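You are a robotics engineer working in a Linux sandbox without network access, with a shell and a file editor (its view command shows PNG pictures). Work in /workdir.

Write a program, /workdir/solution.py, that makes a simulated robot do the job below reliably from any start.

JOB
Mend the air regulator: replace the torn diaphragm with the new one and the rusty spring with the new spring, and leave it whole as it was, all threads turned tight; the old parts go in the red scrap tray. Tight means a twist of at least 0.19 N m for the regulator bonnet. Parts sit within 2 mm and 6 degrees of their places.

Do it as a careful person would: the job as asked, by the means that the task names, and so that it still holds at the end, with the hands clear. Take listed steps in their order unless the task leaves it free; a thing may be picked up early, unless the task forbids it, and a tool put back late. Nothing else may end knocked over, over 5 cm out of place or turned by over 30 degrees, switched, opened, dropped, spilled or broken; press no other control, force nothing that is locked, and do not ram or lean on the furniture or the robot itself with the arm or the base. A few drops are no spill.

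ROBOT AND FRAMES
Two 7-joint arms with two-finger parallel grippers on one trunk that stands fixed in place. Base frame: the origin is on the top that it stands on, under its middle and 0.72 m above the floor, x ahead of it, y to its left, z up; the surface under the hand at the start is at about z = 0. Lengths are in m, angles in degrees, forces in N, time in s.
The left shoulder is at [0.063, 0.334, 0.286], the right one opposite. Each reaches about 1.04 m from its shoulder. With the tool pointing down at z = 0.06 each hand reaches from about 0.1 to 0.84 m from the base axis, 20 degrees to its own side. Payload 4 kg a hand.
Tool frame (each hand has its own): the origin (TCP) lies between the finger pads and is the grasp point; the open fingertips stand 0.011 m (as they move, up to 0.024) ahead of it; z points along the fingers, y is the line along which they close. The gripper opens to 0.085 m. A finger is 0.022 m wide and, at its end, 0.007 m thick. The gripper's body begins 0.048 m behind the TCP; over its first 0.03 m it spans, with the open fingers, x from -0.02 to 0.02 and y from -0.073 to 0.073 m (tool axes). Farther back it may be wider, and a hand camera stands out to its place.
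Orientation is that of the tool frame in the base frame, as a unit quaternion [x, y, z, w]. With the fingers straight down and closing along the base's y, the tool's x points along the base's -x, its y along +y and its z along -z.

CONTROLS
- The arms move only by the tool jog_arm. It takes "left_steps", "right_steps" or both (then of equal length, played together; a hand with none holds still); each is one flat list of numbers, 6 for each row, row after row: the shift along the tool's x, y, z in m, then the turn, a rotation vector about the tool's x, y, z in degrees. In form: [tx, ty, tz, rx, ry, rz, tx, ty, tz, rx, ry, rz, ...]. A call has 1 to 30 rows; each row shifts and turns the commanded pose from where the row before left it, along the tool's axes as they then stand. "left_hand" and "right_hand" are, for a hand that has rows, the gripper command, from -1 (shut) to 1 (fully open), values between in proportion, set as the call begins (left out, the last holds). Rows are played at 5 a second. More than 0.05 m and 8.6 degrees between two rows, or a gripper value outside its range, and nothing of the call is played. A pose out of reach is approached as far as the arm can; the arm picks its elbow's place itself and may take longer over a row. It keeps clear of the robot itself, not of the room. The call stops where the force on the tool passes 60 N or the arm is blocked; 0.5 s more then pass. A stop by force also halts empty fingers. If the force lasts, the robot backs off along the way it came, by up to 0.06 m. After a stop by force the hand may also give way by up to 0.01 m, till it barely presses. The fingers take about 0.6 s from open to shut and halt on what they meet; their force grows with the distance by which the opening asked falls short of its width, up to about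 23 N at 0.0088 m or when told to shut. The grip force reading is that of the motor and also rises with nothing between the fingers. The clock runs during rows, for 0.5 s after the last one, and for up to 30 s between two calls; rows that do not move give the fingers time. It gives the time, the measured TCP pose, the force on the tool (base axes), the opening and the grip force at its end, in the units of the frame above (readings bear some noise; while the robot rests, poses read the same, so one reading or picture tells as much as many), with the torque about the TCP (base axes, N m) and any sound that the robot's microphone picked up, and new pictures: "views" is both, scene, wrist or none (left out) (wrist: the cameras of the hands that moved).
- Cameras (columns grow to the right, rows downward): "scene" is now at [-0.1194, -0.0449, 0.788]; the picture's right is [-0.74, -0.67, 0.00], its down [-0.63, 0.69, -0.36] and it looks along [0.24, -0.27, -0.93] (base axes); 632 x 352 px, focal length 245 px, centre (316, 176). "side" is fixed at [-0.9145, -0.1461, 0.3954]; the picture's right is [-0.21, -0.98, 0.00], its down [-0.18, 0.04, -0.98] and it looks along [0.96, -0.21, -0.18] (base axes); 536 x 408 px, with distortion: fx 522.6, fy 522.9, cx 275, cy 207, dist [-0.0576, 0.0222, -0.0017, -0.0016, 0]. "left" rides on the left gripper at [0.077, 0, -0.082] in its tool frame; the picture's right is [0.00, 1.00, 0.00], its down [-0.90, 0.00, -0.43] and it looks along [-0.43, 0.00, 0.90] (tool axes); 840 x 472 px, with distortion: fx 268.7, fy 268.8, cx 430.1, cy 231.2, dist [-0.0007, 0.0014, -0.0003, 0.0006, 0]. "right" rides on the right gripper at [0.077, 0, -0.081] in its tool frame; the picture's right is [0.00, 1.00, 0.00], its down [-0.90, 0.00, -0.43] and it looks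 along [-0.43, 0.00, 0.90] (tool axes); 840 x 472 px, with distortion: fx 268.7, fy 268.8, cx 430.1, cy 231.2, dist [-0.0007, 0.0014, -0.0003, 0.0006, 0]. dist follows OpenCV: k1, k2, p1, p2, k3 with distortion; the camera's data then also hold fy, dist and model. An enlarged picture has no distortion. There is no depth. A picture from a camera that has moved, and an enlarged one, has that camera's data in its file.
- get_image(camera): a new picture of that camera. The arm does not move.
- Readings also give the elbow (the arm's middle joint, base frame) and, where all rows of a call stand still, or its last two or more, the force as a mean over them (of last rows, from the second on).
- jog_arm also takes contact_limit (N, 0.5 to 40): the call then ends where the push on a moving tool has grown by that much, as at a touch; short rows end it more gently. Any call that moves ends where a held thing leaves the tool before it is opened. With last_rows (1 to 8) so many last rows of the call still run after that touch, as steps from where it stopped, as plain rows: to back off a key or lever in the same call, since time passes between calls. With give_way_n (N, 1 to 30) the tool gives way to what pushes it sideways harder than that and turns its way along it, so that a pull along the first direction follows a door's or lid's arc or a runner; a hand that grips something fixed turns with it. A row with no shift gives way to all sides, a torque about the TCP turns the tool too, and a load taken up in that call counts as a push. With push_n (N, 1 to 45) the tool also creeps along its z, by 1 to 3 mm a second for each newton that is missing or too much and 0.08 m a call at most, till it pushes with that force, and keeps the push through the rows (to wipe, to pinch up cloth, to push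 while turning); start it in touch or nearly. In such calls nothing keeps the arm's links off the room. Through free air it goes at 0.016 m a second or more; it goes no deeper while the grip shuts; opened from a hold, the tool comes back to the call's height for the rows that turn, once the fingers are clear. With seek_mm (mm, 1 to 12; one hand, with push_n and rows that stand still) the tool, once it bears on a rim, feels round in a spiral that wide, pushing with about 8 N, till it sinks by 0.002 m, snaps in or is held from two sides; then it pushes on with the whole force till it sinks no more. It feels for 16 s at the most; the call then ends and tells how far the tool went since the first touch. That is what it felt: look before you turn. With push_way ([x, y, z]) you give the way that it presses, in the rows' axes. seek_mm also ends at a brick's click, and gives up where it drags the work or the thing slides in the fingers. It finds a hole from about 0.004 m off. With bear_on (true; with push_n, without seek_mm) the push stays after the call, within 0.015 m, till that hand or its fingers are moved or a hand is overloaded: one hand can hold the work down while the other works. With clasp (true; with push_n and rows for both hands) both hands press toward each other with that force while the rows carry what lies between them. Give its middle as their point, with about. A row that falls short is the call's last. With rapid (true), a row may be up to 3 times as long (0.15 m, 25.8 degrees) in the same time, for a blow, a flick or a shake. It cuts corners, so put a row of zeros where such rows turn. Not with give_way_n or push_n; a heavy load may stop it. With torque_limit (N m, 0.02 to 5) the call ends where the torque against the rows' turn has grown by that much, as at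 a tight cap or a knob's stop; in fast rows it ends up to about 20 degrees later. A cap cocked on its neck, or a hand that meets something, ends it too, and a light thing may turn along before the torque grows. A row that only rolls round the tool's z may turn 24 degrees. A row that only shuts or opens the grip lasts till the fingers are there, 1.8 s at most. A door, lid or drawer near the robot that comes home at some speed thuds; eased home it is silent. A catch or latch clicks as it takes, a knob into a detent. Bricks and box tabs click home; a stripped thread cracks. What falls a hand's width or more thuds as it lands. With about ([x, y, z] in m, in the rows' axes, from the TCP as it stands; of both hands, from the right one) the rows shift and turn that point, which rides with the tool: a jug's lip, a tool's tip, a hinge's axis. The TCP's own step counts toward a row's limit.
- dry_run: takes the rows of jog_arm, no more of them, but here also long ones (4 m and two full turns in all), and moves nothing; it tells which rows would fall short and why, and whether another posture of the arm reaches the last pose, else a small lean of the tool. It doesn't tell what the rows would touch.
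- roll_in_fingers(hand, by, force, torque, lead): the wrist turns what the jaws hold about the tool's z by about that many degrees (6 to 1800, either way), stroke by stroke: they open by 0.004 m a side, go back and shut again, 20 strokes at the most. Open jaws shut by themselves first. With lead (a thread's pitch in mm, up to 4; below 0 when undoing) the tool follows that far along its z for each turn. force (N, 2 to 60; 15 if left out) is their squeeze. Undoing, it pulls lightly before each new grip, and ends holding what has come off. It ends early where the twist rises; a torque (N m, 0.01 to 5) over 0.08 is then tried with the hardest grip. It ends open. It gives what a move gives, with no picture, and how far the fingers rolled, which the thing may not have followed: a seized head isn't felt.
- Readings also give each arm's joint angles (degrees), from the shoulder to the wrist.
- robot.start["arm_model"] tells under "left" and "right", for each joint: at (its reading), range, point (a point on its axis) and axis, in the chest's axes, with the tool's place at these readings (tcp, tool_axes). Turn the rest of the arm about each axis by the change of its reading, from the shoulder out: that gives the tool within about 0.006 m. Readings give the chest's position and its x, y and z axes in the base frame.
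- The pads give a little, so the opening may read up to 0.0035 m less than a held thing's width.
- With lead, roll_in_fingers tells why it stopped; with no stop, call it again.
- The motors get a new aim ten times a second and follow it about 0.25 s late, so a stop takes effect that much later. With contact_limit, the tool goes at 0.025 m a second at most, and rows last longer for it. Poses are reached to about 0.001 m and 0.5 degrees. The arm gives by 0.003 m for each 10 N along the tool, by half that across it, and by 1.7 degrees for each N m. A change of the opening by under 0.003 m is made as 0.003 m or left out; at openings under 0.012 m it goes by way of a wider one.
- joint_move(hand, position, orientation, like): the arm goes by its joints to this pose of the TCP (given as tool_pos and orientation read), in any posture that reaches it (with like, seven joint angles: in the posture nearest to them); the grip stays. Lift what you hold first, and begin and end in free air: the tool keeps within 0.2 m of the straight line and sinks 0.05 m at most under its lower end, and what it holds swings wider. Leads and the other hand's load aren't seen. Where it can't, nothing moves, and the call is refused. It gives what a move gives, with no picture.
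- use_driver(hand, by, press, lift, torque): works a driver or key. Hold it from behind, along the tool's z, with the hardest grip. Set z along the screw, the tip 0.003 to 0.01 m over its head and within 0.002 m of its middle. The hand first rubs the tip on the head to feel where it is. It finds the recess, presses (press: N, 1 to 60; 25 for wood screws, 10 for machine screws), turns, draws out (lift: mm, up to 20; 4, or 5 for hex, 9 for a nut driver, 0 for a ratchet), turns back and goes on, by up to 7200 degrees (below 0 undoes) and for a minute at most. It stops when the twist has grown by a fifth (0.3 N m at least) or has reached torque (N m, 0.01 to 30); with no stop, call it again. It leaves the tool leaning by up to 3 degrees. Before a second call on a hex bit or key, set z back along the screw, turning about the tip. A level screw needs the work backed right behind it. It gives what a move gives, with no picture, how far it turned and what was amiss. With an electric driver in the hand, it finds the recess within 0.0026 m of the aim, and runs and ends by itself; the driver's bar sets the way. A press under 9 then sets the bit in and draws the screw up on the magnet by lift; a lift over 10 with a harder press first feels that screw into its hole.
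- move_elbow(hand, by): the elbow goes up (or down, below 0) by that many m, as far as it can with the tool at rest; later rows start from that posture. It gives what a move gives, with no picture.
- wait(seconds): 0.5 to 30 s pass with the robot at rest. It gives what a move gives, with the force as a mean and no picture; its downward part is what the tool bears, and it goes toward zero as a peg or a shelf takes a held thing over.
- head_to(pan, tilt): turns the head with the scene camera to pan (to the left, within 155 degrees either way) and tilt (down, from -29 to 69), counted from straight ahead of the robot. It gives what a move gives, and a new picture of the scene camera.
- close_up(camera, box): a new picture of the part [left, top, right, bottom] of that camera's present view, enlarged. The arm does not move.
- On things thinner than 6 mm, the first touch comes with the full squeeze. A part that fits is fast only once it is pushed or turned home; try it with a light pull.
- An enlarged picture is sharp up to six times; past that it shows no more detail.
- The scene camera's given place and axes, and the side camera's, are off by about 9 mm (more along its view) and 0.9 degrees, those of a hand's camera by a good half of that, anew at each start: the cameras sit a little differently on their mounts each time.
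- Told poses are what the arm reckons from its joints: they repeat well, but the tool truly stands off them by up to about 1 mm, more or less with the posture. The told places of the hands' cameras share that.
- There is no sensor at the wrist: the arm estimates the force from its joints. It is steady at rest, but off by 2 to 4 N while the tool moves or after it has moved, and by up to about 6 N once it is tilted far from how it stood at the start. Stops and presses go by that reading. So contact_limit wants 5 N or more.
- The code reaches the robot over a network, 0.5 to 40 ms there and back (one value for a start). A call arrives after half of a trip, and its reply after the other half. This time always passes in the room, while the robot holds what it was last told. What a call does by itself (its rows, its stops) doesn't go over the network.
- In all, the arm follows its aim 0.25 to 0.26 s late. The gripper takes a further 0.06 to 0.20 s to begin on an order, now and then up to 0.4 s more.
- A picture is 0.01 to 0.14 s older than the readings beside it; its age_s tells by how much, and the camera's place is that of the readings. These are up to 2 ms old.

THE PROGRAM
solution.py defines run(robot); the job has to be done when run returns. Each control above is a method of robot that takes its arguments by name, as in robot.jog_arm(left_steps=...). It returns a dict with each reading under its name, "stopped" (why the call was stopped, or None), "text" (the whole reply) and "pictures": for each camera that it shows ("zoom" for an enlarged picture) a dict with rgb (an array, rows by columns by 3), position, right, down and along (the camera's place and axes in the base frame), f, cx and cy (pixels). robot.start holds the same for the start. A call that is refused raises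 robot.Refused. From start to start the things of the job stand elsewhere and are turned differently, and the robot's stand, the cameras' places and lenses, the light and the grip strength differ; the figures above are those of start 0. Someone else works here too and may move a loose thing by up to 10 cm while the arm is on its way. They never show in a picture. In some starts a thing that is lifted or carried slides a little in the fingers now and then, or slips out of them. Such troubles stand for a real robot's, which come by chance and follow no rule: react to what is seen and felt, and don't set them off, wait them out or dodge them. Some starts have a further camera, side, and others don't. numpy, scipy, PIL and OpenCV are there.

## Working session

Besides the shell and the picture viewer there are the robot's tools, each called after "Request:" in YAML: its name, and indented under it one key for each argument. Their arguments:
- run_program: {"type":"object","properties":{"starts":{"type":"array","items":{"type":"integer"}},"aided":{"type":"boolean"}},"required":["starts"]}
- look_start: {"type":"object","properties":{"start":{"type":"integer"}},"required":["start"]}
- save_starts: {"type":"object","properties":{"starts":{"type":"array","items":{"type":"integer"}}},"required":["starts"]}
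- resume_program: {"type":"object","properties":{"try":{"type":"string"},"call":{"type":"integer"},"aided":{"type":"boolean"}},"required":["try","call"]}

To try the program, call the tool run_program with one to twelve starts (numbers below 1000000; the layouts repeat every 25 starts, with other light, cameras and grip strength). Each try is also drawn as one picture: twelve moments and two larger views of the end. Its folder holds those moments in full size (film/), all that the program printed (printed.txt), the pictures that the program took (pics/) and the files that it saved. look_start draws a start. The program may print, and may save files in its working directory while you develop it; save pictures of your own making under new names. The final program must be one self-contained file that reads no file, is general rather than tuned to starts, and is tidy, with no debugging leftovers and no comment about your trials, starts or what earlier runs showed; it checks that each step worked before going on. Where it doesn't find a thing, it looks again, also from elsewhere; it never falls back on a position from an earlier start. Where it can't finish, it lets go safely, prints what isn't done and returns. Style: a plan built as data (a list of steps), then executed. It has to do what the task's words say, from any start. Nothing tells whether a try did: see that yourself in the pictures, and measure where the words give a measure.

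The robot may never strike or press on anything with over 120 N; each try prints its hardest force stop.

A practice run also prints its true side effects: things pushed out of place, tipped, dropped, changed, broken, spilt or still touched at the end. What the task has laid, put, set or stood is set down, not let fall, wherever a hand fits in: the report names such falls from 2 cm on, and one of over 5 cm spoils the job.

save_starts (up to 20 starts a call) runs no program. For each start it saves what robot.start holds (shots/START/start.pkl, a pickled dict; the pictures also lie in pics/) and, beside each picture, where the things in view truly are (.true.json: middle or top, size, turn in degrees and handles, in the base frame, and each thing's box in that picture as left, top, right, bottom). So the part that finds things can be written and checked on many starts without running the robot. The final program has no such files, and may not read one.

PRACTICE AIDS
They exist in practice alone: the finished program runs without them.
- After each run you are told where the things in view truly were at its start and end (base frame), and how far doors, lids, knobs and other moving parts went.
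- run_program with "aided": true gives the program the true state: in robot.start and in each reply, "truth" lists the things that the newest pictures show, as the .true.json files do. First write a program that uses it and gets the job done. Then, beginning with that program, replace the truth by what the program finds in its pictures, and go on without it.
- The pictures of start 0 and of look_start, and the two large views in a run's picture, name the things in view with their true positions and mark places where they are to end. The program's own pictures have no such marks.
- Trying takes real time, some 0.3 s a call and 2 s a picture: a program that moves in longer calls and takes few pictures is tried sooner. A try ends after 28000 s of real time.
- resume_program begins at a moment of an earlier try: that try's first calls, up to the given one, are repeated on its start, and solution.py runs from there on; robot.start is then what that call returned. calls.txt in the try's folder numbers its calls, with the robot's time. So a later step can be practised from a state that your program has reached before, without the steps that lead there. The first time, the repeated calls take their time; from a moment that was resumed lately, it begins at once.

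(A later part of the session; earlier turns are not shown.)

View /tmp/m.png

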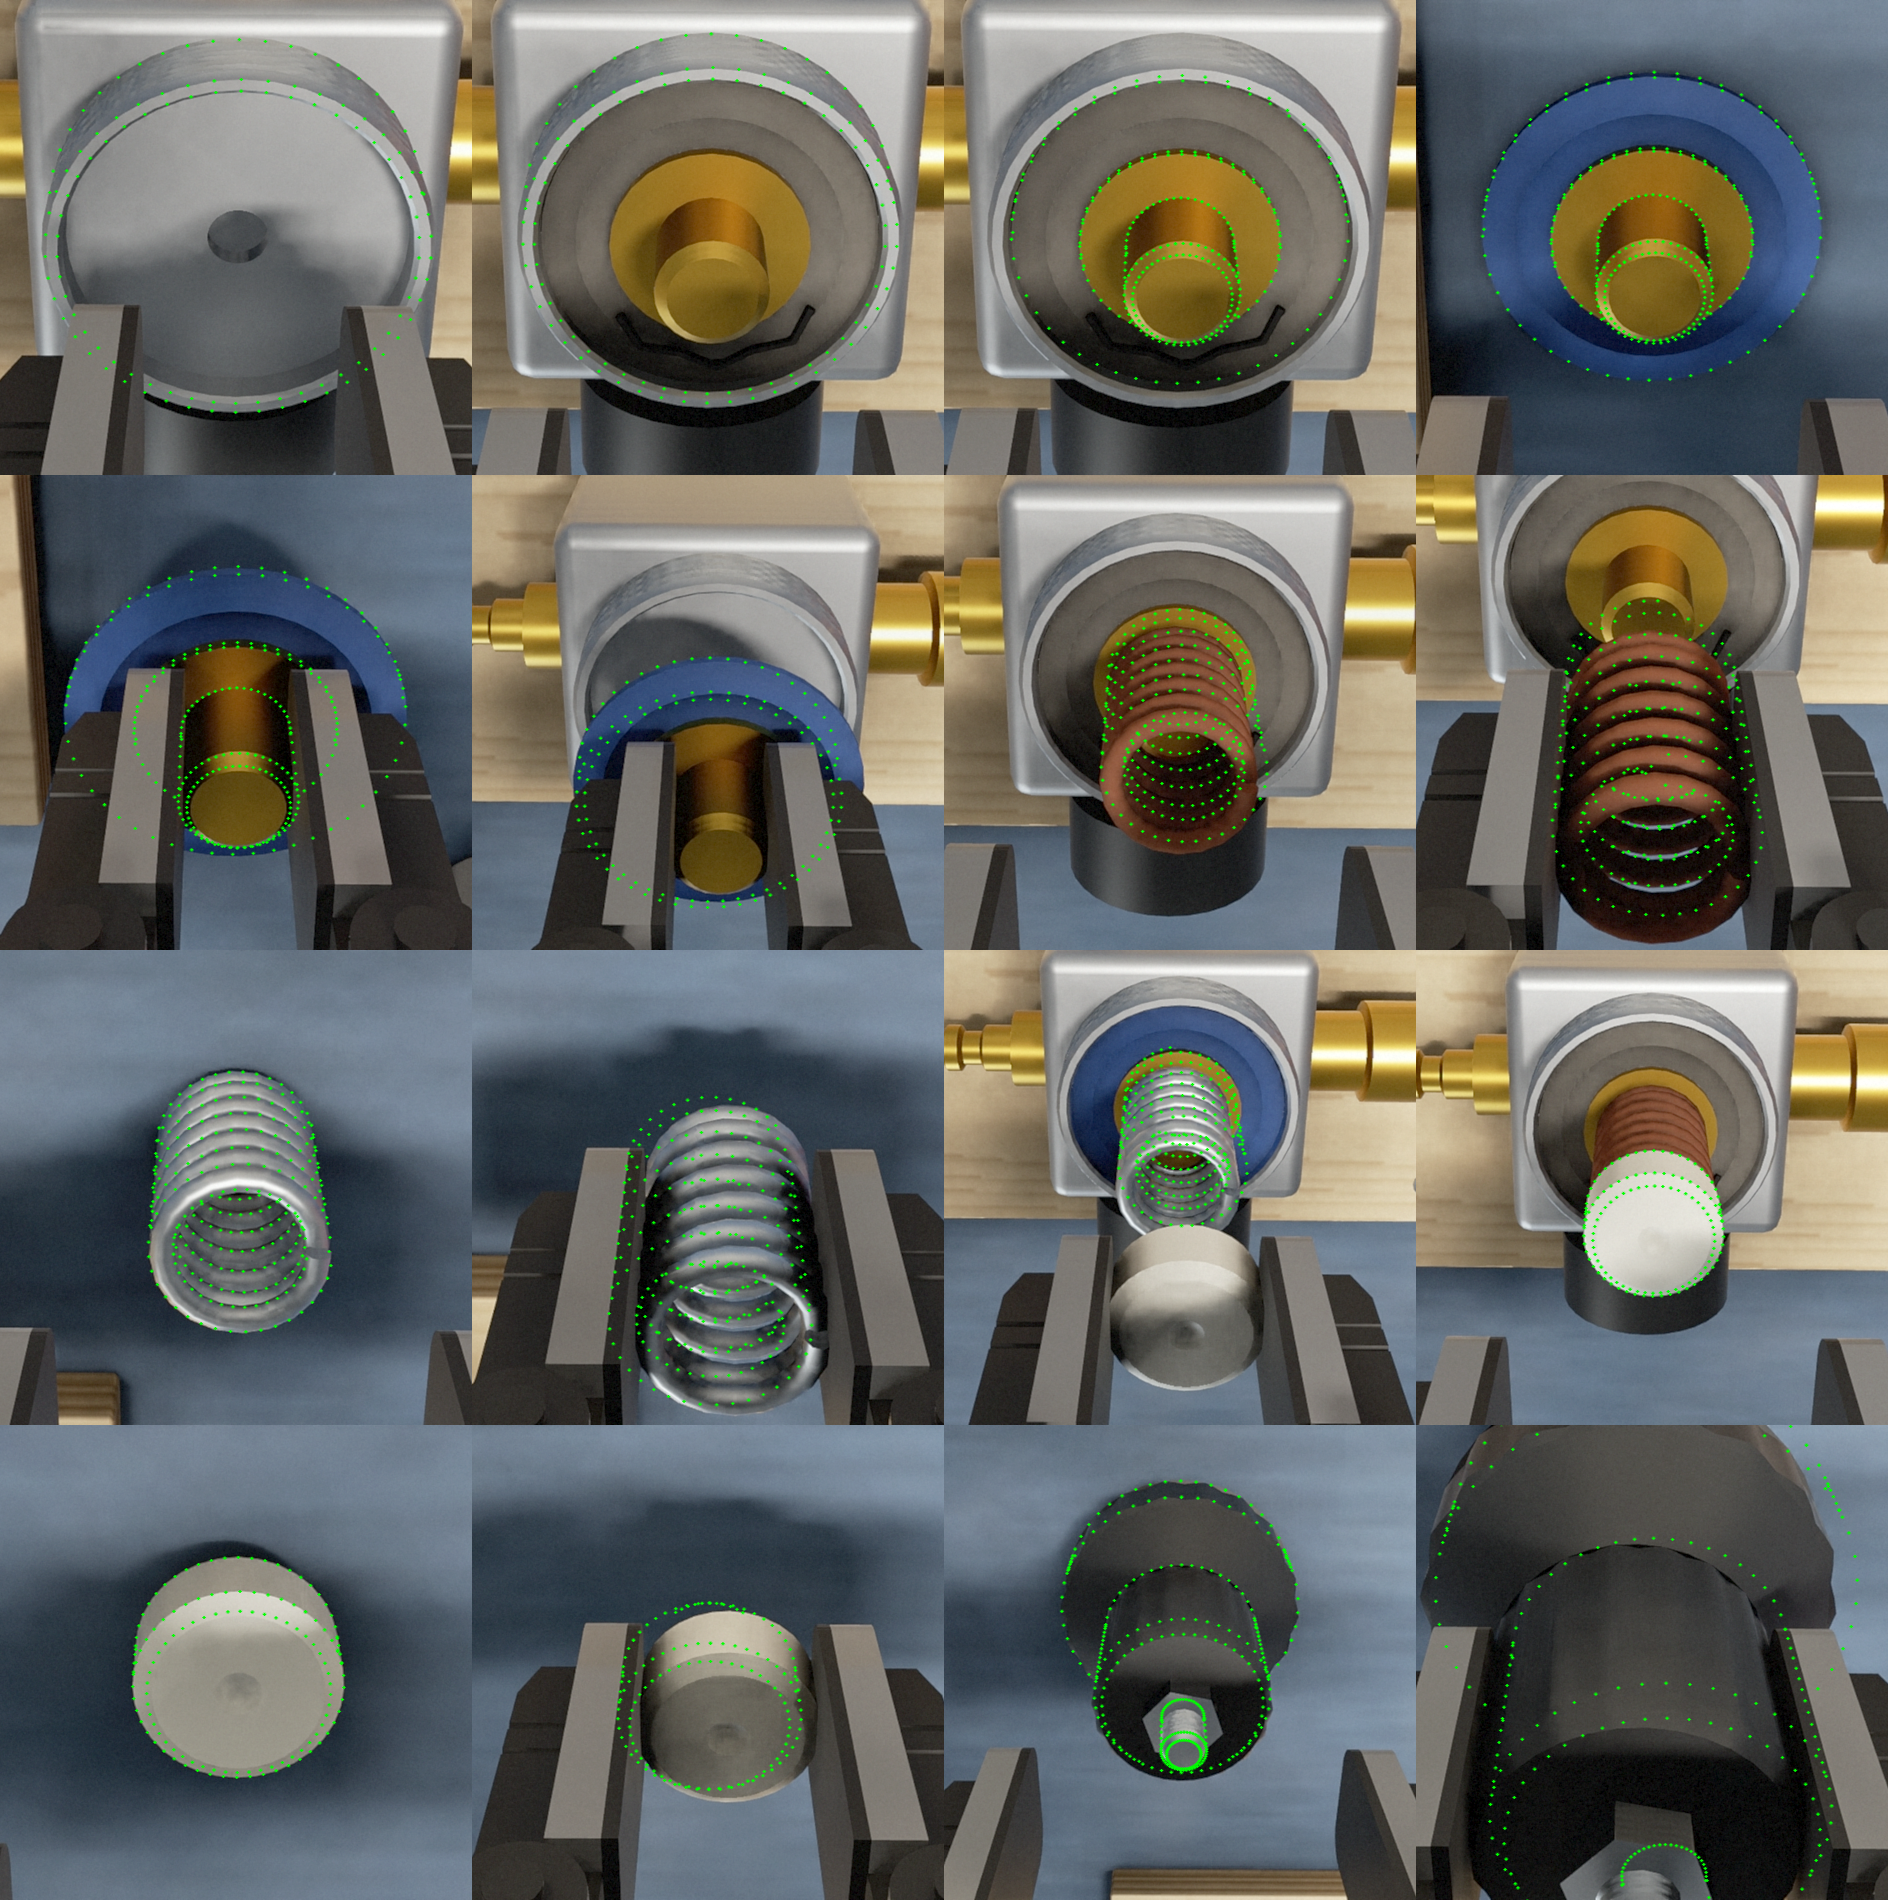

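```bash
cd /workdir && ls -la . src dev data | head -120 && cat src/00_head.py src/10_kin.py
```

```text
.:
total 52
drwxr-xr-x  9 agent agent  4096 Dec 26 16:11 .
drwxr-xr-x 22 root  root   4096 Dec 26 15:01 ..
drwxr-xr-x  2 agent agent  4096 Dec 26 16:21 data
drwxr-xr-x  2 agent agent  4096 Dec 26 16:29 dev
drwxr-xr-x  2 agent agent  4096 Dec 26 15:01 pics
drwxr-xr-x 40 agent agent  4096 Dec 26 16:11 runs
drwxr-xr-x 27 agent agent  4096 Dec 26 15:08 shots
-rw-r--r--  1 agent agent 13526 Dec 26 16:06 solution.py
drwxr-xr-x  2 agent agent  4096 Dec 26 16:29 src
drwxr-xr-x  3 agent agent  4096 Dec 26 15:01 start0

data:
total 257112
drwxr-xr-x 2 agent agent     4096 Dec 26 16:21 .
drwxr-xr-x 9 agent agent     4096 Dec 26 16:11 ..
-rw-r--r-- 1 agent agent     2707 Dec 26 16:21 GX.pkl
-rw-r--r-- 1 agent agent 10527921 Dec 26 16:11 survey0.pkl
-rw-r--r-- 1 agent agent 10527399 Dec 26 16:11 survey1.pkl
-rw-r--r-- 1 agent agent 10527917 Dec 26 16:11 survey10.pkl
-rw-r--r-- 1 agent agent 10527409 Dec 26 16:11 survey11.pkl
-rw-r--r-- 1 agent agent 10527405 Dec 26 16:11 survey12.pkl
-rw-r--r-- 1 agent agent 10527925 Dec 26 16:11 survey13.pkl
-rw-r--r-- 1 agent agent 10527913 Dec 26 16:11 survey14.pkl
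-rw-r--r-- 1 agent agent 10527921 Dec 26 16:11 survey15.pkl
-rw-r--r-- 1 agent agent 10527639 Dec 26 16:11 survey16.pkl
-rw-r--r-- 1 agent agent 10527923 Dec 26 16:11 survey17.pkl
-rw-r--r-- 1 agent agent 10527399 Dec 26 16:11 survey18.pkl
-rw-r--r-- 1 agent agent 10527408 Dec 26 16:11 survey19.pkl
-rw-r--r-- 1 agent agent 10527921 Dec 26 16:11 survey2.pkl
-rw-r--r-- 1 agent agent 10527403 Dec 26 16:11 survey20.pkl
-rw-r--r-- 1 agent agent 10527402 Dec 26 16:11 survey21.pkl
-rw-r--r-- 1 agent agent 10527664 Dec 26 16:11 survey22.pkl
-rw-r--r-- 1 agent agent 10527928 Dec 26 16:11 survey23.pkl
-rw-r--r-- 1 agent agent 10527918 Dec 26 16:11 survey24.pkl
-rw-r--r-- 1 agent agent 10527921 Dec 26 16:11 survey3.pkl
-rw-r--r-- 1 agent agent 10527402 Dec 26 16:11 survey4.pkl
-rw-r--r-- 1 agent agent 10527926 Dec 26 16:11 survey5.pkl
-rw-r--r-- 1 agent agent 10527932 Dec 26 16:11 survey6.pkl
-rw-r--r-- 1 agent agent 10527659 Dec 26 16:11 survey7.pkl
-rw-r--r-- 1 agent agent 10527410 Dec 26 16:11 survey8.pkl
-rw-r--r-- 1 agent agent 10527401 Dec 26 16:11 survey9.pkl

dev:
total 100
drwxr-xr-x 2 agent agent 4096 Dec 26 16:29 .
drwxr-xr-x 9 agent agent 4096 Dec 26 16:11 ..
-rw-r--r-- 1 agent agent  814 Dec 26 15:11 e1.py
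-rw-r--r-- 1 agent agent 1548 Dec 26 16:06 e10.py
-rw-r--r-- 1 agent agent  968 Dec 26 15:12 e2.py
-rw-r--r-- 1 agent agent 1148 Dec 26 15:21 e3.py
-rw-r--r-- 1 agent agent 1052 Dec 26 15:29 e4.py
-rw-r--r-- 1 agent agent 1060 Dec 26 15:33 e5.py
-rw-r--r-- 1 agent agent 1578 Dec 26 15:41 e6.py
-rw-r--r-- 1 agent agent 2307 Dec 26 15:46 e7.py
-rw-r--r-- 1 agent agent  586 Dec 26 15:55 e8.py
-rw-r--r-- 1 agent agent 1046 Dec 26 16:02 e9.py
-rw-r--r-- 1 agent agent  387 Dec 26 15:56 grid.py
-rw-r--r-- 1 agent agent 2151 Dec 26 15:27 kin.py
-rw-r--r-- 1 agent agent 3193 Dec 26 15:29 lib0.py
-rw-r--r-- 1 agent agent 1844 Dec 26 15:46 lib1.py
-rw-r--r-- 1 agent agent  533 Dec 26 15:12 mont.py
-rw-r--r-- 1 agent agent 1875 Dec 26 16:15 t_fing.py
-rw-r--r-- 1 agent agent 2510 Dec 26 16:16 t_fing2.py
-rw-r--r-- 1 agent agent 1352 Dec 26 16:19 t_fing3.py
-rw-r--r-- 1 agent agent 1238 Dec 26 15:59 t_model.py
-rw-r--r-- 1 agent agent 2825 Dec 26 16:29 t_parts.py
-rw-r--r-- 1 agent agent  430 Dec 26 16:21 truth.py
-rw-r--r-- 1 agent agent 1298 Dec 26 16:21 views.py
-rw-r--r-- 1 agent agent 2679 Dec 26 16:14 vis0.py

src:
total 44
drwxr-xr-x 2 agent agent  4096 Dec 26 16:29 .
drwxr-xr-x 9 agent agent  4096 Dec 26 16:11 ..
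-rw-r--r-- 1 agent agent   922 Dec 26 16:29 00_head.py
-rw-r--r-- 1 agent agent 10236 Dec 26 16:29 10_kin.py
-rw-r--r-- 1 agent agent  4445 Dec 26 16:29 20_parts.py
-rw-r--r-- 1 agent agent  8329 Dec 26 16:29 30_sight.py
"""Mend the air regulator: swap its torn diaphragm and rusty spring for the new ones.

The head camera maps the bench. Each hand camera is calibrated on its own fingers and then measures
parts and seats by their outlines. Every move is first rehearsed on a ball model of the robot.
Lengths are in metres, angles in degrees unless they are rotation vectors.
"""
from dataclasses import dataclass
from functools import cached_property
from typing import NamedTuple

import cv2
import numpy as np
from scipy.sparse.csgraph import dijkstra
from scipy.spatial import ConvexHull
from scipy.spatial.distance import cdist
from scipy.spatial.transform import Rotation

FULL_OPENING = 0.085
TRAY = (0.13, 0.17, 0.03)
TRAY_FLOOR = 0.004
LEAFLET = (0.42, 0.193, 0.265)
BOARD = (0.17, 0.11, 0.012)
THREAD_PITCH = 0.0015
STROKE = 96.0


class Trouble(Exception):
    """A step went wrong; it may be tried again after a fresh look."""


# --------------------------------------------------------------------------- geometry

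UP = np.array([0.0, 0.0, 1.0])


def vec(x, y, z=0.0):
    return np.stack(np.broadcast_arrays(x, y, z), -1).astype(float)


def at_height(point, z):
    return vec(point[..., 0], point[..., 1], z)


def norm(v):
    return np.linalg.norm(v, axis=-1)


def unit(v):
    return v / (norm(v)[..., None] + 1e-12)


def grid(*axes):
    return np.stack(np.meshgrid(*axes, indexing="ij"), -1).reshape(-1, len(axes))


def wrap(degrees):
    return (degrees + 180.0) % 360.0 - 180.0


def turn(rotvec):
    """Rotation matrices of rotation vectors (radians), for any leading shape."""
    return Rotation.from_rotvec(rotvec.reshape(-1, 3)).as_matrix().reshape(rotvec.shape + (3,))


def about_y(degrees):
    return turn(vec(0, np.radians(degrees), 0))


def about_z(degrees):
    return turn(vec(0, 0, np.radians(degrees)))


def apply(rot, points):
    return (rot @ points[..., None])[..., 0]


class Pose(NamedTuple):
    pos: np.ndarray
    rot: np.ndarray = np.eye(3)

    def outer(self, points):
        return self.pos + apply(self.rot, points)

    def inner(self, points):
        return apply(self.rot.swapaxes(-1, -2), points - self.pos)

    def then(self, other):
        return Pose(self.outer(other.pos), self.rot @ other.rot)

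    def inverse(self):
        return Pose(self.inner(np.zeros(3)), self.rot.swapaxes(-1, -2))

    def raised(self, height):
        return Pose(self.pos + UP * height, self.rot)

    def changed(self, change):
        """Shifted and turned along its own axes by six numbers."""
        return self.then(Pose(change[..., :3], turn(change[..., 3:])))


def tool_frame(yaw, tilt):
    """Fingers down, camera side towards the bearing yaw, wrist leaning to that side by tilt."""
    return about_z(yaw) @ about_y(tilt) @ np.diag([1.0, -1.0, -1.0])


def outside(*excess):
    """Distance to a solid from the excesses along its perpendicular directions."""
    excess = np.stack(excess)
    return np.sqrt((np.maximum(excess, 0) ** 2).sum(0)) + np.minimum(excess.max(0), 0)


def box_distance(p, length, width, height):
    return outside(abs(p[..., 0]) - length / 2, abs(p[..., 1]) - width / 2, p[..., 2] - height)


def tray_distance(p):
    return outside(box_distance(p, *TRAY), np.minimum(TRAY[0] / 2 - abs(p[..., 0]), TRAY[1] / 2 - abs(p[..., 1])) - 0.005)


def leaflet_distance(p):
    length, depth, height = LEAFLET
    face = (p[..., 2] * depth - (p[..., 1] + depth / 2) * height) / np.hypot(depth, height)
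    return outside(abs(p[..., 0]) - length / 2, np.maximum(face, outside(p[..., 1] - depth / 2, p[..., 2] - height)))


def regulator_distance(p):
    boxes = ((BOARD[0], BOARD[1] + 0.012, BOARD[2]), (0.142, 0.024, 0.047), (0.042, 0.122, 0.054), (0.056, 0.056, 0.067))
    return np.min([box_distance(p, *size) for size in boxes], axis=0)


def balls_along(start, end, count, radius):
    return np.column_stack([np.linspace(start, end, count), np.full(count, radius)])


def behind_balls(eye, points, balls):
    """Which points have one of the balls [x, y, z, radius] on their line of sight."""
    rays, centres = points - eye, balls[:, :3] - eye
    along = np.clip(unit(rays) @ centres.T, 0, norm(rays)[:, None])
    nearest = norm(centres) ** 2 - 2 * along * (unit(rays) @ centres.T) + along ** 2
    return ((nearest < balls[:, 3] ** 2) & (norm(centres) > balls[:, 3] + 0.01)).any(1)


# --------------------------------------------------------------------------- the robot's body

MAST = np.vstack([balls_along(vec(0, 0, 0.02), vec(0, 0, 0.04), 2, 0.049),
                  balls_along(vec(-0.062, 0, 0.095), vec(0, 0, 0.07), 2, 0.036),
                  balls_along(vec(-0.04, -0.015, 0.098), vec(0.067, -0.015, 0.098), 9, 0.014),
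                  balls_along(vec(-0.04, 0.015, 0.098), vec(0.067, 0.015, 0.098), 9, 0.014),
                  balls_along(vec(0, 0, 0.11), vec(-0.15, 0, 0.7), 28, 0.021),
                  balls_along(vec(-0.16, 0, 0.79), vec(-0.11, 0, 0.79), 2, 0.07)])
FINGER_BALLS = 12


def tip_reach(opening):
    """How far the fingertips stand ahead of the TCP at this opening."""
    return np.sqrt(0.057 ** 2 - (opening / 2 - 0.0058) ** 2) - 0.0329


def hand_balls(opening):
    """Balls [x, y, z, radius] in the tool frame that cover the hand; the fingers come last."""
    y, tip = opening / 2, tip_reach(opening)
    body = [(0, -0.022, -0.07, 0.026), (0, 0.022, -0.07, 0.026), (0, 0, -0.12, 0.042),
            (0.085, 0, -0.098, 0.022), (0.056, 0, -0.116, 0.012), (-0.042, 0, -0.097, 0.021),
            (-0.042, 0, -0.115, 0.021)] + [(0.056, side, -0.148, 0.023) for side in (-0.03, 0, 0.03)]
    links = [balls_along(vec(0, s * (y + 0.024), tip - 0.044), vec(0, s * 0.056, -0.073), 4, 0.016) for s in (-1, 1)]
    fingers = grid((-0.005, 0.005), (-y - 0.006, y + 0.006), tip - np.array([0.006, 0.018, 0.03]), [0.0075])
    return np.vstack([body, *links, fingers])


class Chain:
    """Kinematics of one arm; any number of postures go at once."""

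    def __init__(self, start, hand):
        model = start["arm_model"][hand]
        chest = Pose(np.array(start["chest position"]), np.array(start["chest axes"]).T)
        self.rest = np.array(model["at"], float)
        self.limits = np.array(model["range"], float)
        self.points = chest.outer(np.array(model["point"]))
        self.axes = unit(apply(chest.rot, np.array(model["axis"])))
        self.tool = Pose(chest.outer(np.array(model["tcp"])),
                         Rotation.from_matrix(chest.rot @ np.array(model["tool_axes"]).T).as_matrix())
        self.shoulder = at_height(self.points[0], self.points[1, 2])
        self.sense = np.sign(self.axes[0, 2])
        shoulder, elbow, wrist = self.points[[1, 3, 5]]
        self.bones = norm(elbow - shoulder), norm(wrist - elbow), norm(self.tool.pos - wrist)
        foot = at_height(self.shoulder, 0.025)
        hinges = [balls_along(self.points[i] - self.axes[i] * half, self.points[i] + self.axes[i] * half, 2, radius)
                  for i, half, radius in ((1, 0.016, 0.052), (3, 0.022, 0.052), (5, 0.018, 0.042))]
        links = {0: [balls_along(foot, foot + UP * 0.21, 7, 0.049), balls_along(foot - vec(0.028, 0), foot + vec(-0.028, 0, 0.035), 2, 0.047)],
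                 1: [hinges[0]],
                 2: [balls_along(shoulder, elbow, 10, 0.052)[1:-1], hinges[1]],
                 4: [balls_along(elbow, wrist, 8, 0.048)[1:-1], hinges[2]],
                 6: [balls_along(wrist, self.tool.pos, 9, 0.04)[1:5]]}
        self.body = np.vstack([balls for link in links.values() for balls in link])
        self.link = np.concatenate([np.full(len(balls), i) for i, link in links.items() for balls in link])

    def _links(self, q):
        rot, shift = [np.broadcast_to(np.eye(3), q.shape[:-1] + (3, 3))], [np.zeros(q.shape[:-1] + (3,))]
        turns = turn(np.radians(q - self.rest)[..., None] * self.axes)
        for i, point in enumerate(self.points):
            shift.append(shift[-1] + apply(rot[-1], point - turns[..., i, :, :] @ point))
            rot.append(rot[-1] @ turns[..., i, :, :])
        return np.stack(shift, -2), np.stack(rot, -3)

    def pose(self, q):
        shifts, rots = self._links(q)
        return Pose(shifts[..., 7, :], rots[..., 7, :, :]).then(self.tool)

    def step(self, q, goal, free=np.ones(7)):
        """The postures after the least change of the free joints towards tool poses, and the errors before."""
        shifts, rots = self._links(q)
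        here = Pose(shifts[:, 7], rots[:, 7]).then(self.tool)
        axes = apply(rots[:, :7], self.axes)
        levers = here.pos[:, None] - apply(rots[:, :7], self.points) - shifts[:, :7]
        jac = np.concatenate([np.cross(axes, levers), axes], -1) * free[:, None]
        error = np.hstack([goal.pos - here.pos, Rotation.from_matrix(goal.rot @ here.rot.swapaxes(1, 2)).as_rotvec()])
        pull = np.linalg.solve(jac.swapaxes(1, 2) @ jac + 1e-5 * np.eye(6), error[..., None])
        return q + np.clip(np.degrees(jac @ pull)[..., 0], -30, 30), norm(error)

    def posture(self, goal):
        """Elbow-up joint angles for tool poses, and which of the poses are truly reached."""
        upper, fore, hand = self.bones
        to_wrist = goal.pos - goal.rot[:, :, 2] * hand - self.shoulder
        bearing = np.degrees(np.arctan2(to_wrist[:, 1], to_wrist[:, 0]))
        span = np.clip(norm(to_wrist), 0.2, upper + fore - 0.002)
        elbow = np.degrees(np.arccos((span ** 2 - upper ** 2 - fore ** 2) / (2 * upper * fore)))
        shoulder = np.degrees(np.arctan2(norm(to_wrist[:, :2]), to_wrist[:, 2])
                              - np.arccos((span ** 2 + upper ** 2 - fore ** 2) / (2 * span * upper)))
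        bend = (about_z(bearing) @ about_y(shoulder + elbow)).swapaxes(1, 2) @ goal.rot @ about_z(180)
        roll = np.degrees(np.arctan2(bend[:, 1, 2], bend[:, 0, 2]))
        pitch = np.degrees(np.arccos(np.clip(bend[:, 2, 2], -1, 1)))
        twist = np.degrees(np.arctan2(bend[:, 2, 1], -bend[:, 2, 0]))
        flip = abs(roll) > 90
        q = np.column_stack([self.sense * bearing, shoulder, 0 * bearing, elbow, -self.sense * (roll + 180 * flip),
                             np.where(flip, -pitch, pitch), -self.sense * (twist + 180 * flip)])
        for _ in range(4):
            q, error = self.step(q, goal, np.array([1.0, 1, 0, 1, 1, 1, 1]))
        return wrap(q), error < 1e-3

    def spare_angle(self, q):
        """Degrees left before a joint nears its limit or the elbow straightens."""
        spare = np.minimum(q - self.limits[:, 0], self.limits[:, 1] - q) - [10, 5, 10, 2, 10, 5, 12]
        return np.minimum(spare.min(-1), q[..., 3] - 14)

    def balls(self, q, in_tool):
        """The arm's balls from its foot outward, followed by those given in the tool frame."""
        shifts, rots = self._links(q)
        link = np.r_[self.link, np.full(len(in_tool), 7)]
        at_rest = np.vstack([self.body[:, :3], self.tool.outer(in_tool[:, :3])])
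        centres = apply(rots[..., link, :, :], at_rest) + shifts[..., link, :]
        radii = np.broadcast_to(np.r_[self.body[:, 3], in_tool[:, 3]][:, None], centres.shape[:-1] + (1,))
        return np.concatenate([centres, radii], -1)
```

```bash
cd /workdir && cat src/20_parts.py src/30_sight.py
```

```text
# --------------------------------------------------------------------------- the parts

@dataclass(frozen=True, eq=False)
class Shape:
    """A turned part. Its frame has the origin in the middle of its foot and z along its axis."""
    profile: tuple      # corners (radius, height) from the foot up
    width: float        # between the fingers when held
    tip: float          # the fingers reach down to this height on it
    pinch: float        # the middle of the pads crosses its axis at this height
    seat: float         # height of its foot in the regulator
    entry: float        # this far above its seat it can first touch something
    hover: float = 0.05
    spins = (0.0,)

    @cached_property
    def radius(self):
        return max(r for r, _ in self.profile)

    @cached_property
    def height(self):
        return self.profile[-1][1]

    def distance(self, p):
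        return outside(norm(p[..., :2]) - self.radius, p[..., 2] - self.height, -p[..., 2])

    def hides(self, eye, points):
        radii, heights = np.transpose(self.profile)
        p = points[:, None] + unit(eye - points)[:, None] * np.arange(0.001, 0.14, 0.001)[:, None]
        return (norm(p[..., :2]) < np.interp(p[..., 2], heights, radii, 0, 0) - 0.0002).any(1)

    def outline(self, eye):
        """Points and directions of the rims and flanks that are seen from the eye."""
        radii, heights = np.transpose(self.profile)
        angles = np.linspace(0, 2 * np.pi, 48, endpoint=False)[:, None]
        rims = vec(radii * np.cos(angles), radii * np.sin(angles), heights)
        points, tangents = [rims.reshape(-1, 3)], [unit(np.cross(UP, rims)).reshape(-1, 3)]
        for (radius, low), (above, high) in zip(self.profile, self.profile[1:]):
            if radius == above < norm(eye[:2]):
                flanks = np.arctan2(eye[1], eye[0]) + np.arccos(radius / norm(eye[:2])) * np.array([[-1], [1]])
                points.append(vec(radius * np.cos(flanks), radius * np.sin(flanks),
                                  np.arange(low + 0.001, high, 0.002)).reshape(-1, 3))
                tangents.append(UP + 0 * points[-1])
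        points, tangents = np.vstack(points), np.vstack(tangents)
        seen = ~self.hides(eye, points)
        return points[seen], tangents[seen]

    def edges(self, eye):
        return self.outline(eye)


class Coil(Shape):
    """A spring: a cylinder at first sight, seven turns of wire when measured closely."""
    spins = tuple(range(0, 360, 30))

    def edges(self, eye):
        wire, turns = 0.0015, np.linspace(0, 7, 253)
        angles, radius = 2 * np.pi * turns, self.radius - wire
        middle = vec(radius * np.cos(angles), radius * np.sin(angles),
                     np.interp(turns, (0, 1, 6, 7), (wire, 3 * wire, self.height - 3 * wire, self.height - wire)))
        tangents = unit(np.gradient(middle, axis=0))
        aside = unit(np.cross(tangents, middle - eye)) * wire
        points, tangents = np.vstack([middle + aside, middle - aside]), np.vstack([tangents, tangents])
        seen = ~behind_balls(eye, points, np.column_stack([middle, np.full(len(middle), 0.93 * wire)]))
        return points[seen], tangents[seen]


@dataclass(frozen=True, eq=False)
class Part:
    name: str
    shape: Shape


DIAPHRAGM = Shape(((0.022, 0), (0.022, 0.002), (0.013, 0.003), (0.013, 0.004), (0.007, 0.004), (0.007, 0.017), (0.006, 0.018)),
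                  width=0.014, tip=0.0065, pinch=0.022, seat=0.063, entry=0.005)
SPRING = Coil(((0.011, 0.001), (0.011, 0.034)), width=0.0216, tip=0.0105, pinch=0.028, seat=0.067, entry=0.015)

NECK = Part("regulator's neck", Shape(((0.0253, 0), (0.0245, 0.011), (0.023, 0.011)), 0, 0, 0, seat=0.056, entry=0))
TORN_DIAPHRAGM = Part("torn diaphragm", DIAPHRAGM)
NEW_DIAPHRAGM = Part("new diaphragm", DIAPHRAGM)
RUSTY_SPRING = Part("rusty spring", SPRING)
NEW_SPRING = Part("new spring", SPRING)
BUTTON = Part("spring button", Shape(((0.0072, 0), (0.0072, 0.006), (0.011, 0.006), (0.011, 0.0145), (0.0095, 0.016)),
                                     width=0.0221, tip=0.007, pinch=0.018, seat=0.095, entry=0.007))
BONNET = Part("regulator bonnet", Shape(((0.0287, 0), (0.0287, 0.014), (0.0172, 0.027), (0.0172, 0.055), (0.0155, 0.058), (0.004, 0.062),
                                         (0.004, 0.073), (0.003, 0.074)),
                                        width=0.0343, tip=0.033, pinch=0.05, seat=0.057, entry=0.012, hover=0.068))


# --------------------------------------------------------------------------- pictures

def sample(image, pixels):
    """The image's values at pixel places of any leading shape."""
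    flat = pixels.reshape(-1, 2).astype(np.float32)
    rows = np.resize(flat, (len(flat) // 1024 + 1, 1024, 2))
    values = cv2.remap(image, rows, None, cv2.INTER_LINEAR, borderMode=cv2.BORDER_CONSTANT)
    return values.reshape(-1, *image.shape[2:])[:len(flat)].reshape(pixels.shape[:-1] + image.shape[2:])


class Picture:
    """A picture with its camera's pose, corrected by how the camera truly sits on its mount."""

    def __init__(self, data, mount):
        self.told = Pose(np.array(data["position"]), np.column_stack([data["right"], data["down"], data["along"]]))
        self.camera = self.told.then(mount)
        self.rgb = data["rgb"].astype(np.float32)
        self.focal, self.centre = data["f"], np.array([data["cx"], data["cy"]])
        self.size = np.array(self.rgb.shape[1::-1])
        self.blurred = {}

    def project(self, points):
        p = (points - self.camera.pos) @ self.camera.rot
        return p[..., :2] / np.maximum(p[..., 2:], 1e-3) * self.focal + self.centre

    def lift(self, pixels, height):
        """Where the rays of pixels meet a level."""
        rays = vec(*((pixels - self.centre) / self.focal).T, 1) @ self.camera.rot.T
        return self.camera.pos + rays * (height - self.camera.pos[2]) / np.minimum(rays[..., 2:], -0.05)

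    def shows(self, points, border=4):
        pixels = self.project(points)
        return ((pixels > border) & (pixels < self.size - border)).all(-1)

    def scale(self, points):
        """Pixels per metre at the points."""
        return self.focal / np.maximum(self.camera.inner(points)[..., 2], 1e-3)

    def box_around(self, points):
        pixels = self.project(points)
        low, high = pixels.min(0), pixels.max(0)
        size = self.size * np.clip(((high - low) / self.size).max(), 1 / 6, 1)
        corner = np.clip((low + high - size) / 2, 0, self.size - size)
        return [int(v) for v in (*corner, *(corner + size))]

    @cached_property
    def levels(self):
        return np.log(cv2.GaussianBlur(self.rgb, (0, 0), 1.0) + 8)

    @cached_property
    def blueness(self):
        return self.levels[..., 2] - self.levels[..., 0]

    @cached_property
    def redness(self):
        return 2 * self.levels[..., 0] - 2 * self.levels[..., 1] + np.minimum(self.levels[..., 2] - self.levels[..., 1], 0)

    @cached_property
    def brightness(self):
        return cv2.GaussianBlur(self.rgb.mean(2), (0, 0), 10) + 12

    def across(self, points, tangents):
        """Pixel places of line elements and the directions across them."""
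        pixels = self.project(points)
        return pixels, unit(self.project(points + 1e-4 * tangents) - pixels)[..., ::-1] * [1, -1]

    def contrast(self, pixels, across, blur):
        """From 0 to 1, how strongly the colour steps across the pixels."""
        if blur not in self.blurred:
            self.blurred[blur] = cv2.GaussianBlur(self.rgb, (0, 0), blur)
        step = sample(self.blurred[blur], pixels + across * blur) - sample(self.blurred[blur], pixels - across * blur)
        step = norm(step) / (sample(self.brightness, pixels) + 1)
        return step / (step + 0.4) * ((pixels > 2 * blur) & (pixels < self.size - 2 * blur)).all(-1)

    def covered_by(self, balls, slack):
        mask = np.zeros(self.rgb.shape[:2], np.uint8)
        for ball in balls[self.camera.inner(balls[:, :3])[:, 2] > balls[:, 3] + 0.03]:
            cv2.circle(mask, self.project(ball[:3]).astype(int).tolist(), int((ball[3] + slack) * self.scale(ball[:3])), 1, -1)
        return mask > 0

    def area_of(self, corners):
        mask = np.zeros(self.rgb.shape[:2], np.uint8)
        return cv2.fillConvexPoly(mask, cv2.convexHull(self.project(corners).astype(np.int32)), 1) > 0


def evolve(score, guesses, stages, keep=30, count=400):
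    """The best guess and its score, after breeding the guesses through stages from coarse to fine."""
    random = np.random.default_rng(0)
    for stage in stages:
        marks = score(guesses, stage)
        order = np.argsort(-marks)[:keep]
        best = guesses[order]
        a, b, c = best[random.integers(keep, size=(3, count))]
        guesses = np.vstack([best, a + (b - c) * random.uniform(0.2, 1.0, (count, 1))])
    return best[0], marks[order[0]]


def placed(picture, edges, pose, changes):
    """The edges in the picture, for each of the changes of their pose."""
    pos, rot = pose.changed(changes)
    return picture.across(pos[:, None] + edges[0] @ rot.swapaxes(1, 2), edges[1] @ rot.swapaxes(1, 2))


def search_edges(picture, edges, pose, spread):
    """The change of the pose, within about the spread, that lays the edges roughly on the picture's."""
    scale = picture.scale(pose.pos)
    few = [e[::len(e) // 100 + 1] for e in edges]

    def score(changes, blur):
        contrast = picture.contrast(*placed(picture, few, pose, changes), max(blur * scale, 0.8))
        return contrast.mean(1) - 0.002 * ((changes / spread) ** 2).sum(1)

    guesses = np.random.default_rng(0).normal(size=(3000, 6)) * spread
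    return evolve(score, guesses, [0.0015] * 3 + [0.0008] * 4 + [0.0004] * 5)[0]


def polish_edges(picture, edges, pose, spread, change):
    """The change that lays the edges exactly on the picture's, and how well the picture bears them out."""
    scale = picture.scale(pose.pos)
    nudges = np.vstack([np.zeros(6), np.eye(6) * 1e-5])
    for reach in (0.0009, 0.0007, 0.0005, 0.0004, 0.0003, 0.00025):
        pixels, across = placed(picture, edges, pose, change + nudges)
        offsets = np.linspace(-1, 1, 21) * max(reach * scale, 1.5)
        contrast = picture.contrast(pixels[0, :, None] + across[0, :, None] * offsets[:, None], across[0, :, None], 1.0)
        best = (contrast * (1 - 0.2 * (offsets / offsets[-1]) ** 2)).argmax(1)
        error, strength = offsets[best], contrast.max(1)
        weight = strength * (abs(best - 10) < 10) / (1 + (2.5 * error / offsets[-1]) ** 2) * 30 / len(error) / (1e-4 * scale) ** 2
        jac = ((pixels[1:] - pixels[0]) * across[0]).sum(-1) / 1e-5
        change = change + np.linalg.solve(jac * weight @ jac.T + np.diag(spread ** -2), jac * weight @ error - change / spread ** 2)
    beside = picture.contrast(pixels[0, :, None] + across[0, :, None] * offsets[[0, -1], None] * 3, across[0, :, None], 1.0)
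    return change, (contrast[:, 7:14].max(1) - beside.min(1)).mean()


def finger_edges(opening):
    """The edges of both pads as the hand's camera sees them, in the tool frame."""
    lines = np.array([[(11, 1.55, -36.5), (11, 1.55, -7)], [(11, 6.6, -36.5), (11, 6.6, -7)],
                      [(11, 2.2, -37.45), (11, 6, -37.45)], [(10, 0.8, -2), (10, 5.6, -2)],
                      [(-11, 0, -36.5), (-11, 0, -7)], [(-11, 0.3, -37.45), (-11, 1.8, -37.45)],
                      [(-4, 0, 0), (4, 0, 0)]]) / 1000 + vec(0, opening / 2, tip_reach(opening))
    starts, ends = np.vstack([lines, lines * [1, -1, 1]]).swapaxes(0, 1)
    return np.linspace(starts, ends, 12, axis=1).reshape(-1, 3), np.repeat(unit(ends - starts), 12, axis=0)


def spread_of(shift, tilt=(0, 0), spin=0):
    return np.r_[shift, np.radians([*tilt, spin])] + 1e-7


def measure(picture, shape, pose, spread, hidden=lambda points: False):
    """The pose of a shape near a guess, and how well the picture bears it out."""
    def in_view(edges, at, spin=np.eye(3)):
        points, tangents = (e @ spin.T for e in edges(at.inner(picture.camera.pos) @ spin))
        seen = picture.shows(at.outer(points)) & ~np.asarray(hidden(at.outer(points)))
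        return points[seen], tangents[seen]

    outline = in_view(shape.outline, pose)
    if len(outline[0]) < 20:
        return pose, 0.0
    rough = search_edges(picture, outline, pose, spread)
    spread = np.r_[spread[:5], np.pi / len(shape.spins) if len(shape.spins) > 1 else 1e-7]
    fits = [(rough, 0.0)]
    for spin in shape.spins:
        edges = in_view(shape.edges, pose.changed(rough), about_z(spin))
        if len(edges[0]) >= 20:
            fits.append(polish_edges(picture, edges, pose, spread, rough))
    change, support = max(fits, key=lambda fit: fit[1])
    return pose.changed(change * [1, 1, 1, 1, 1, 0]), support
```

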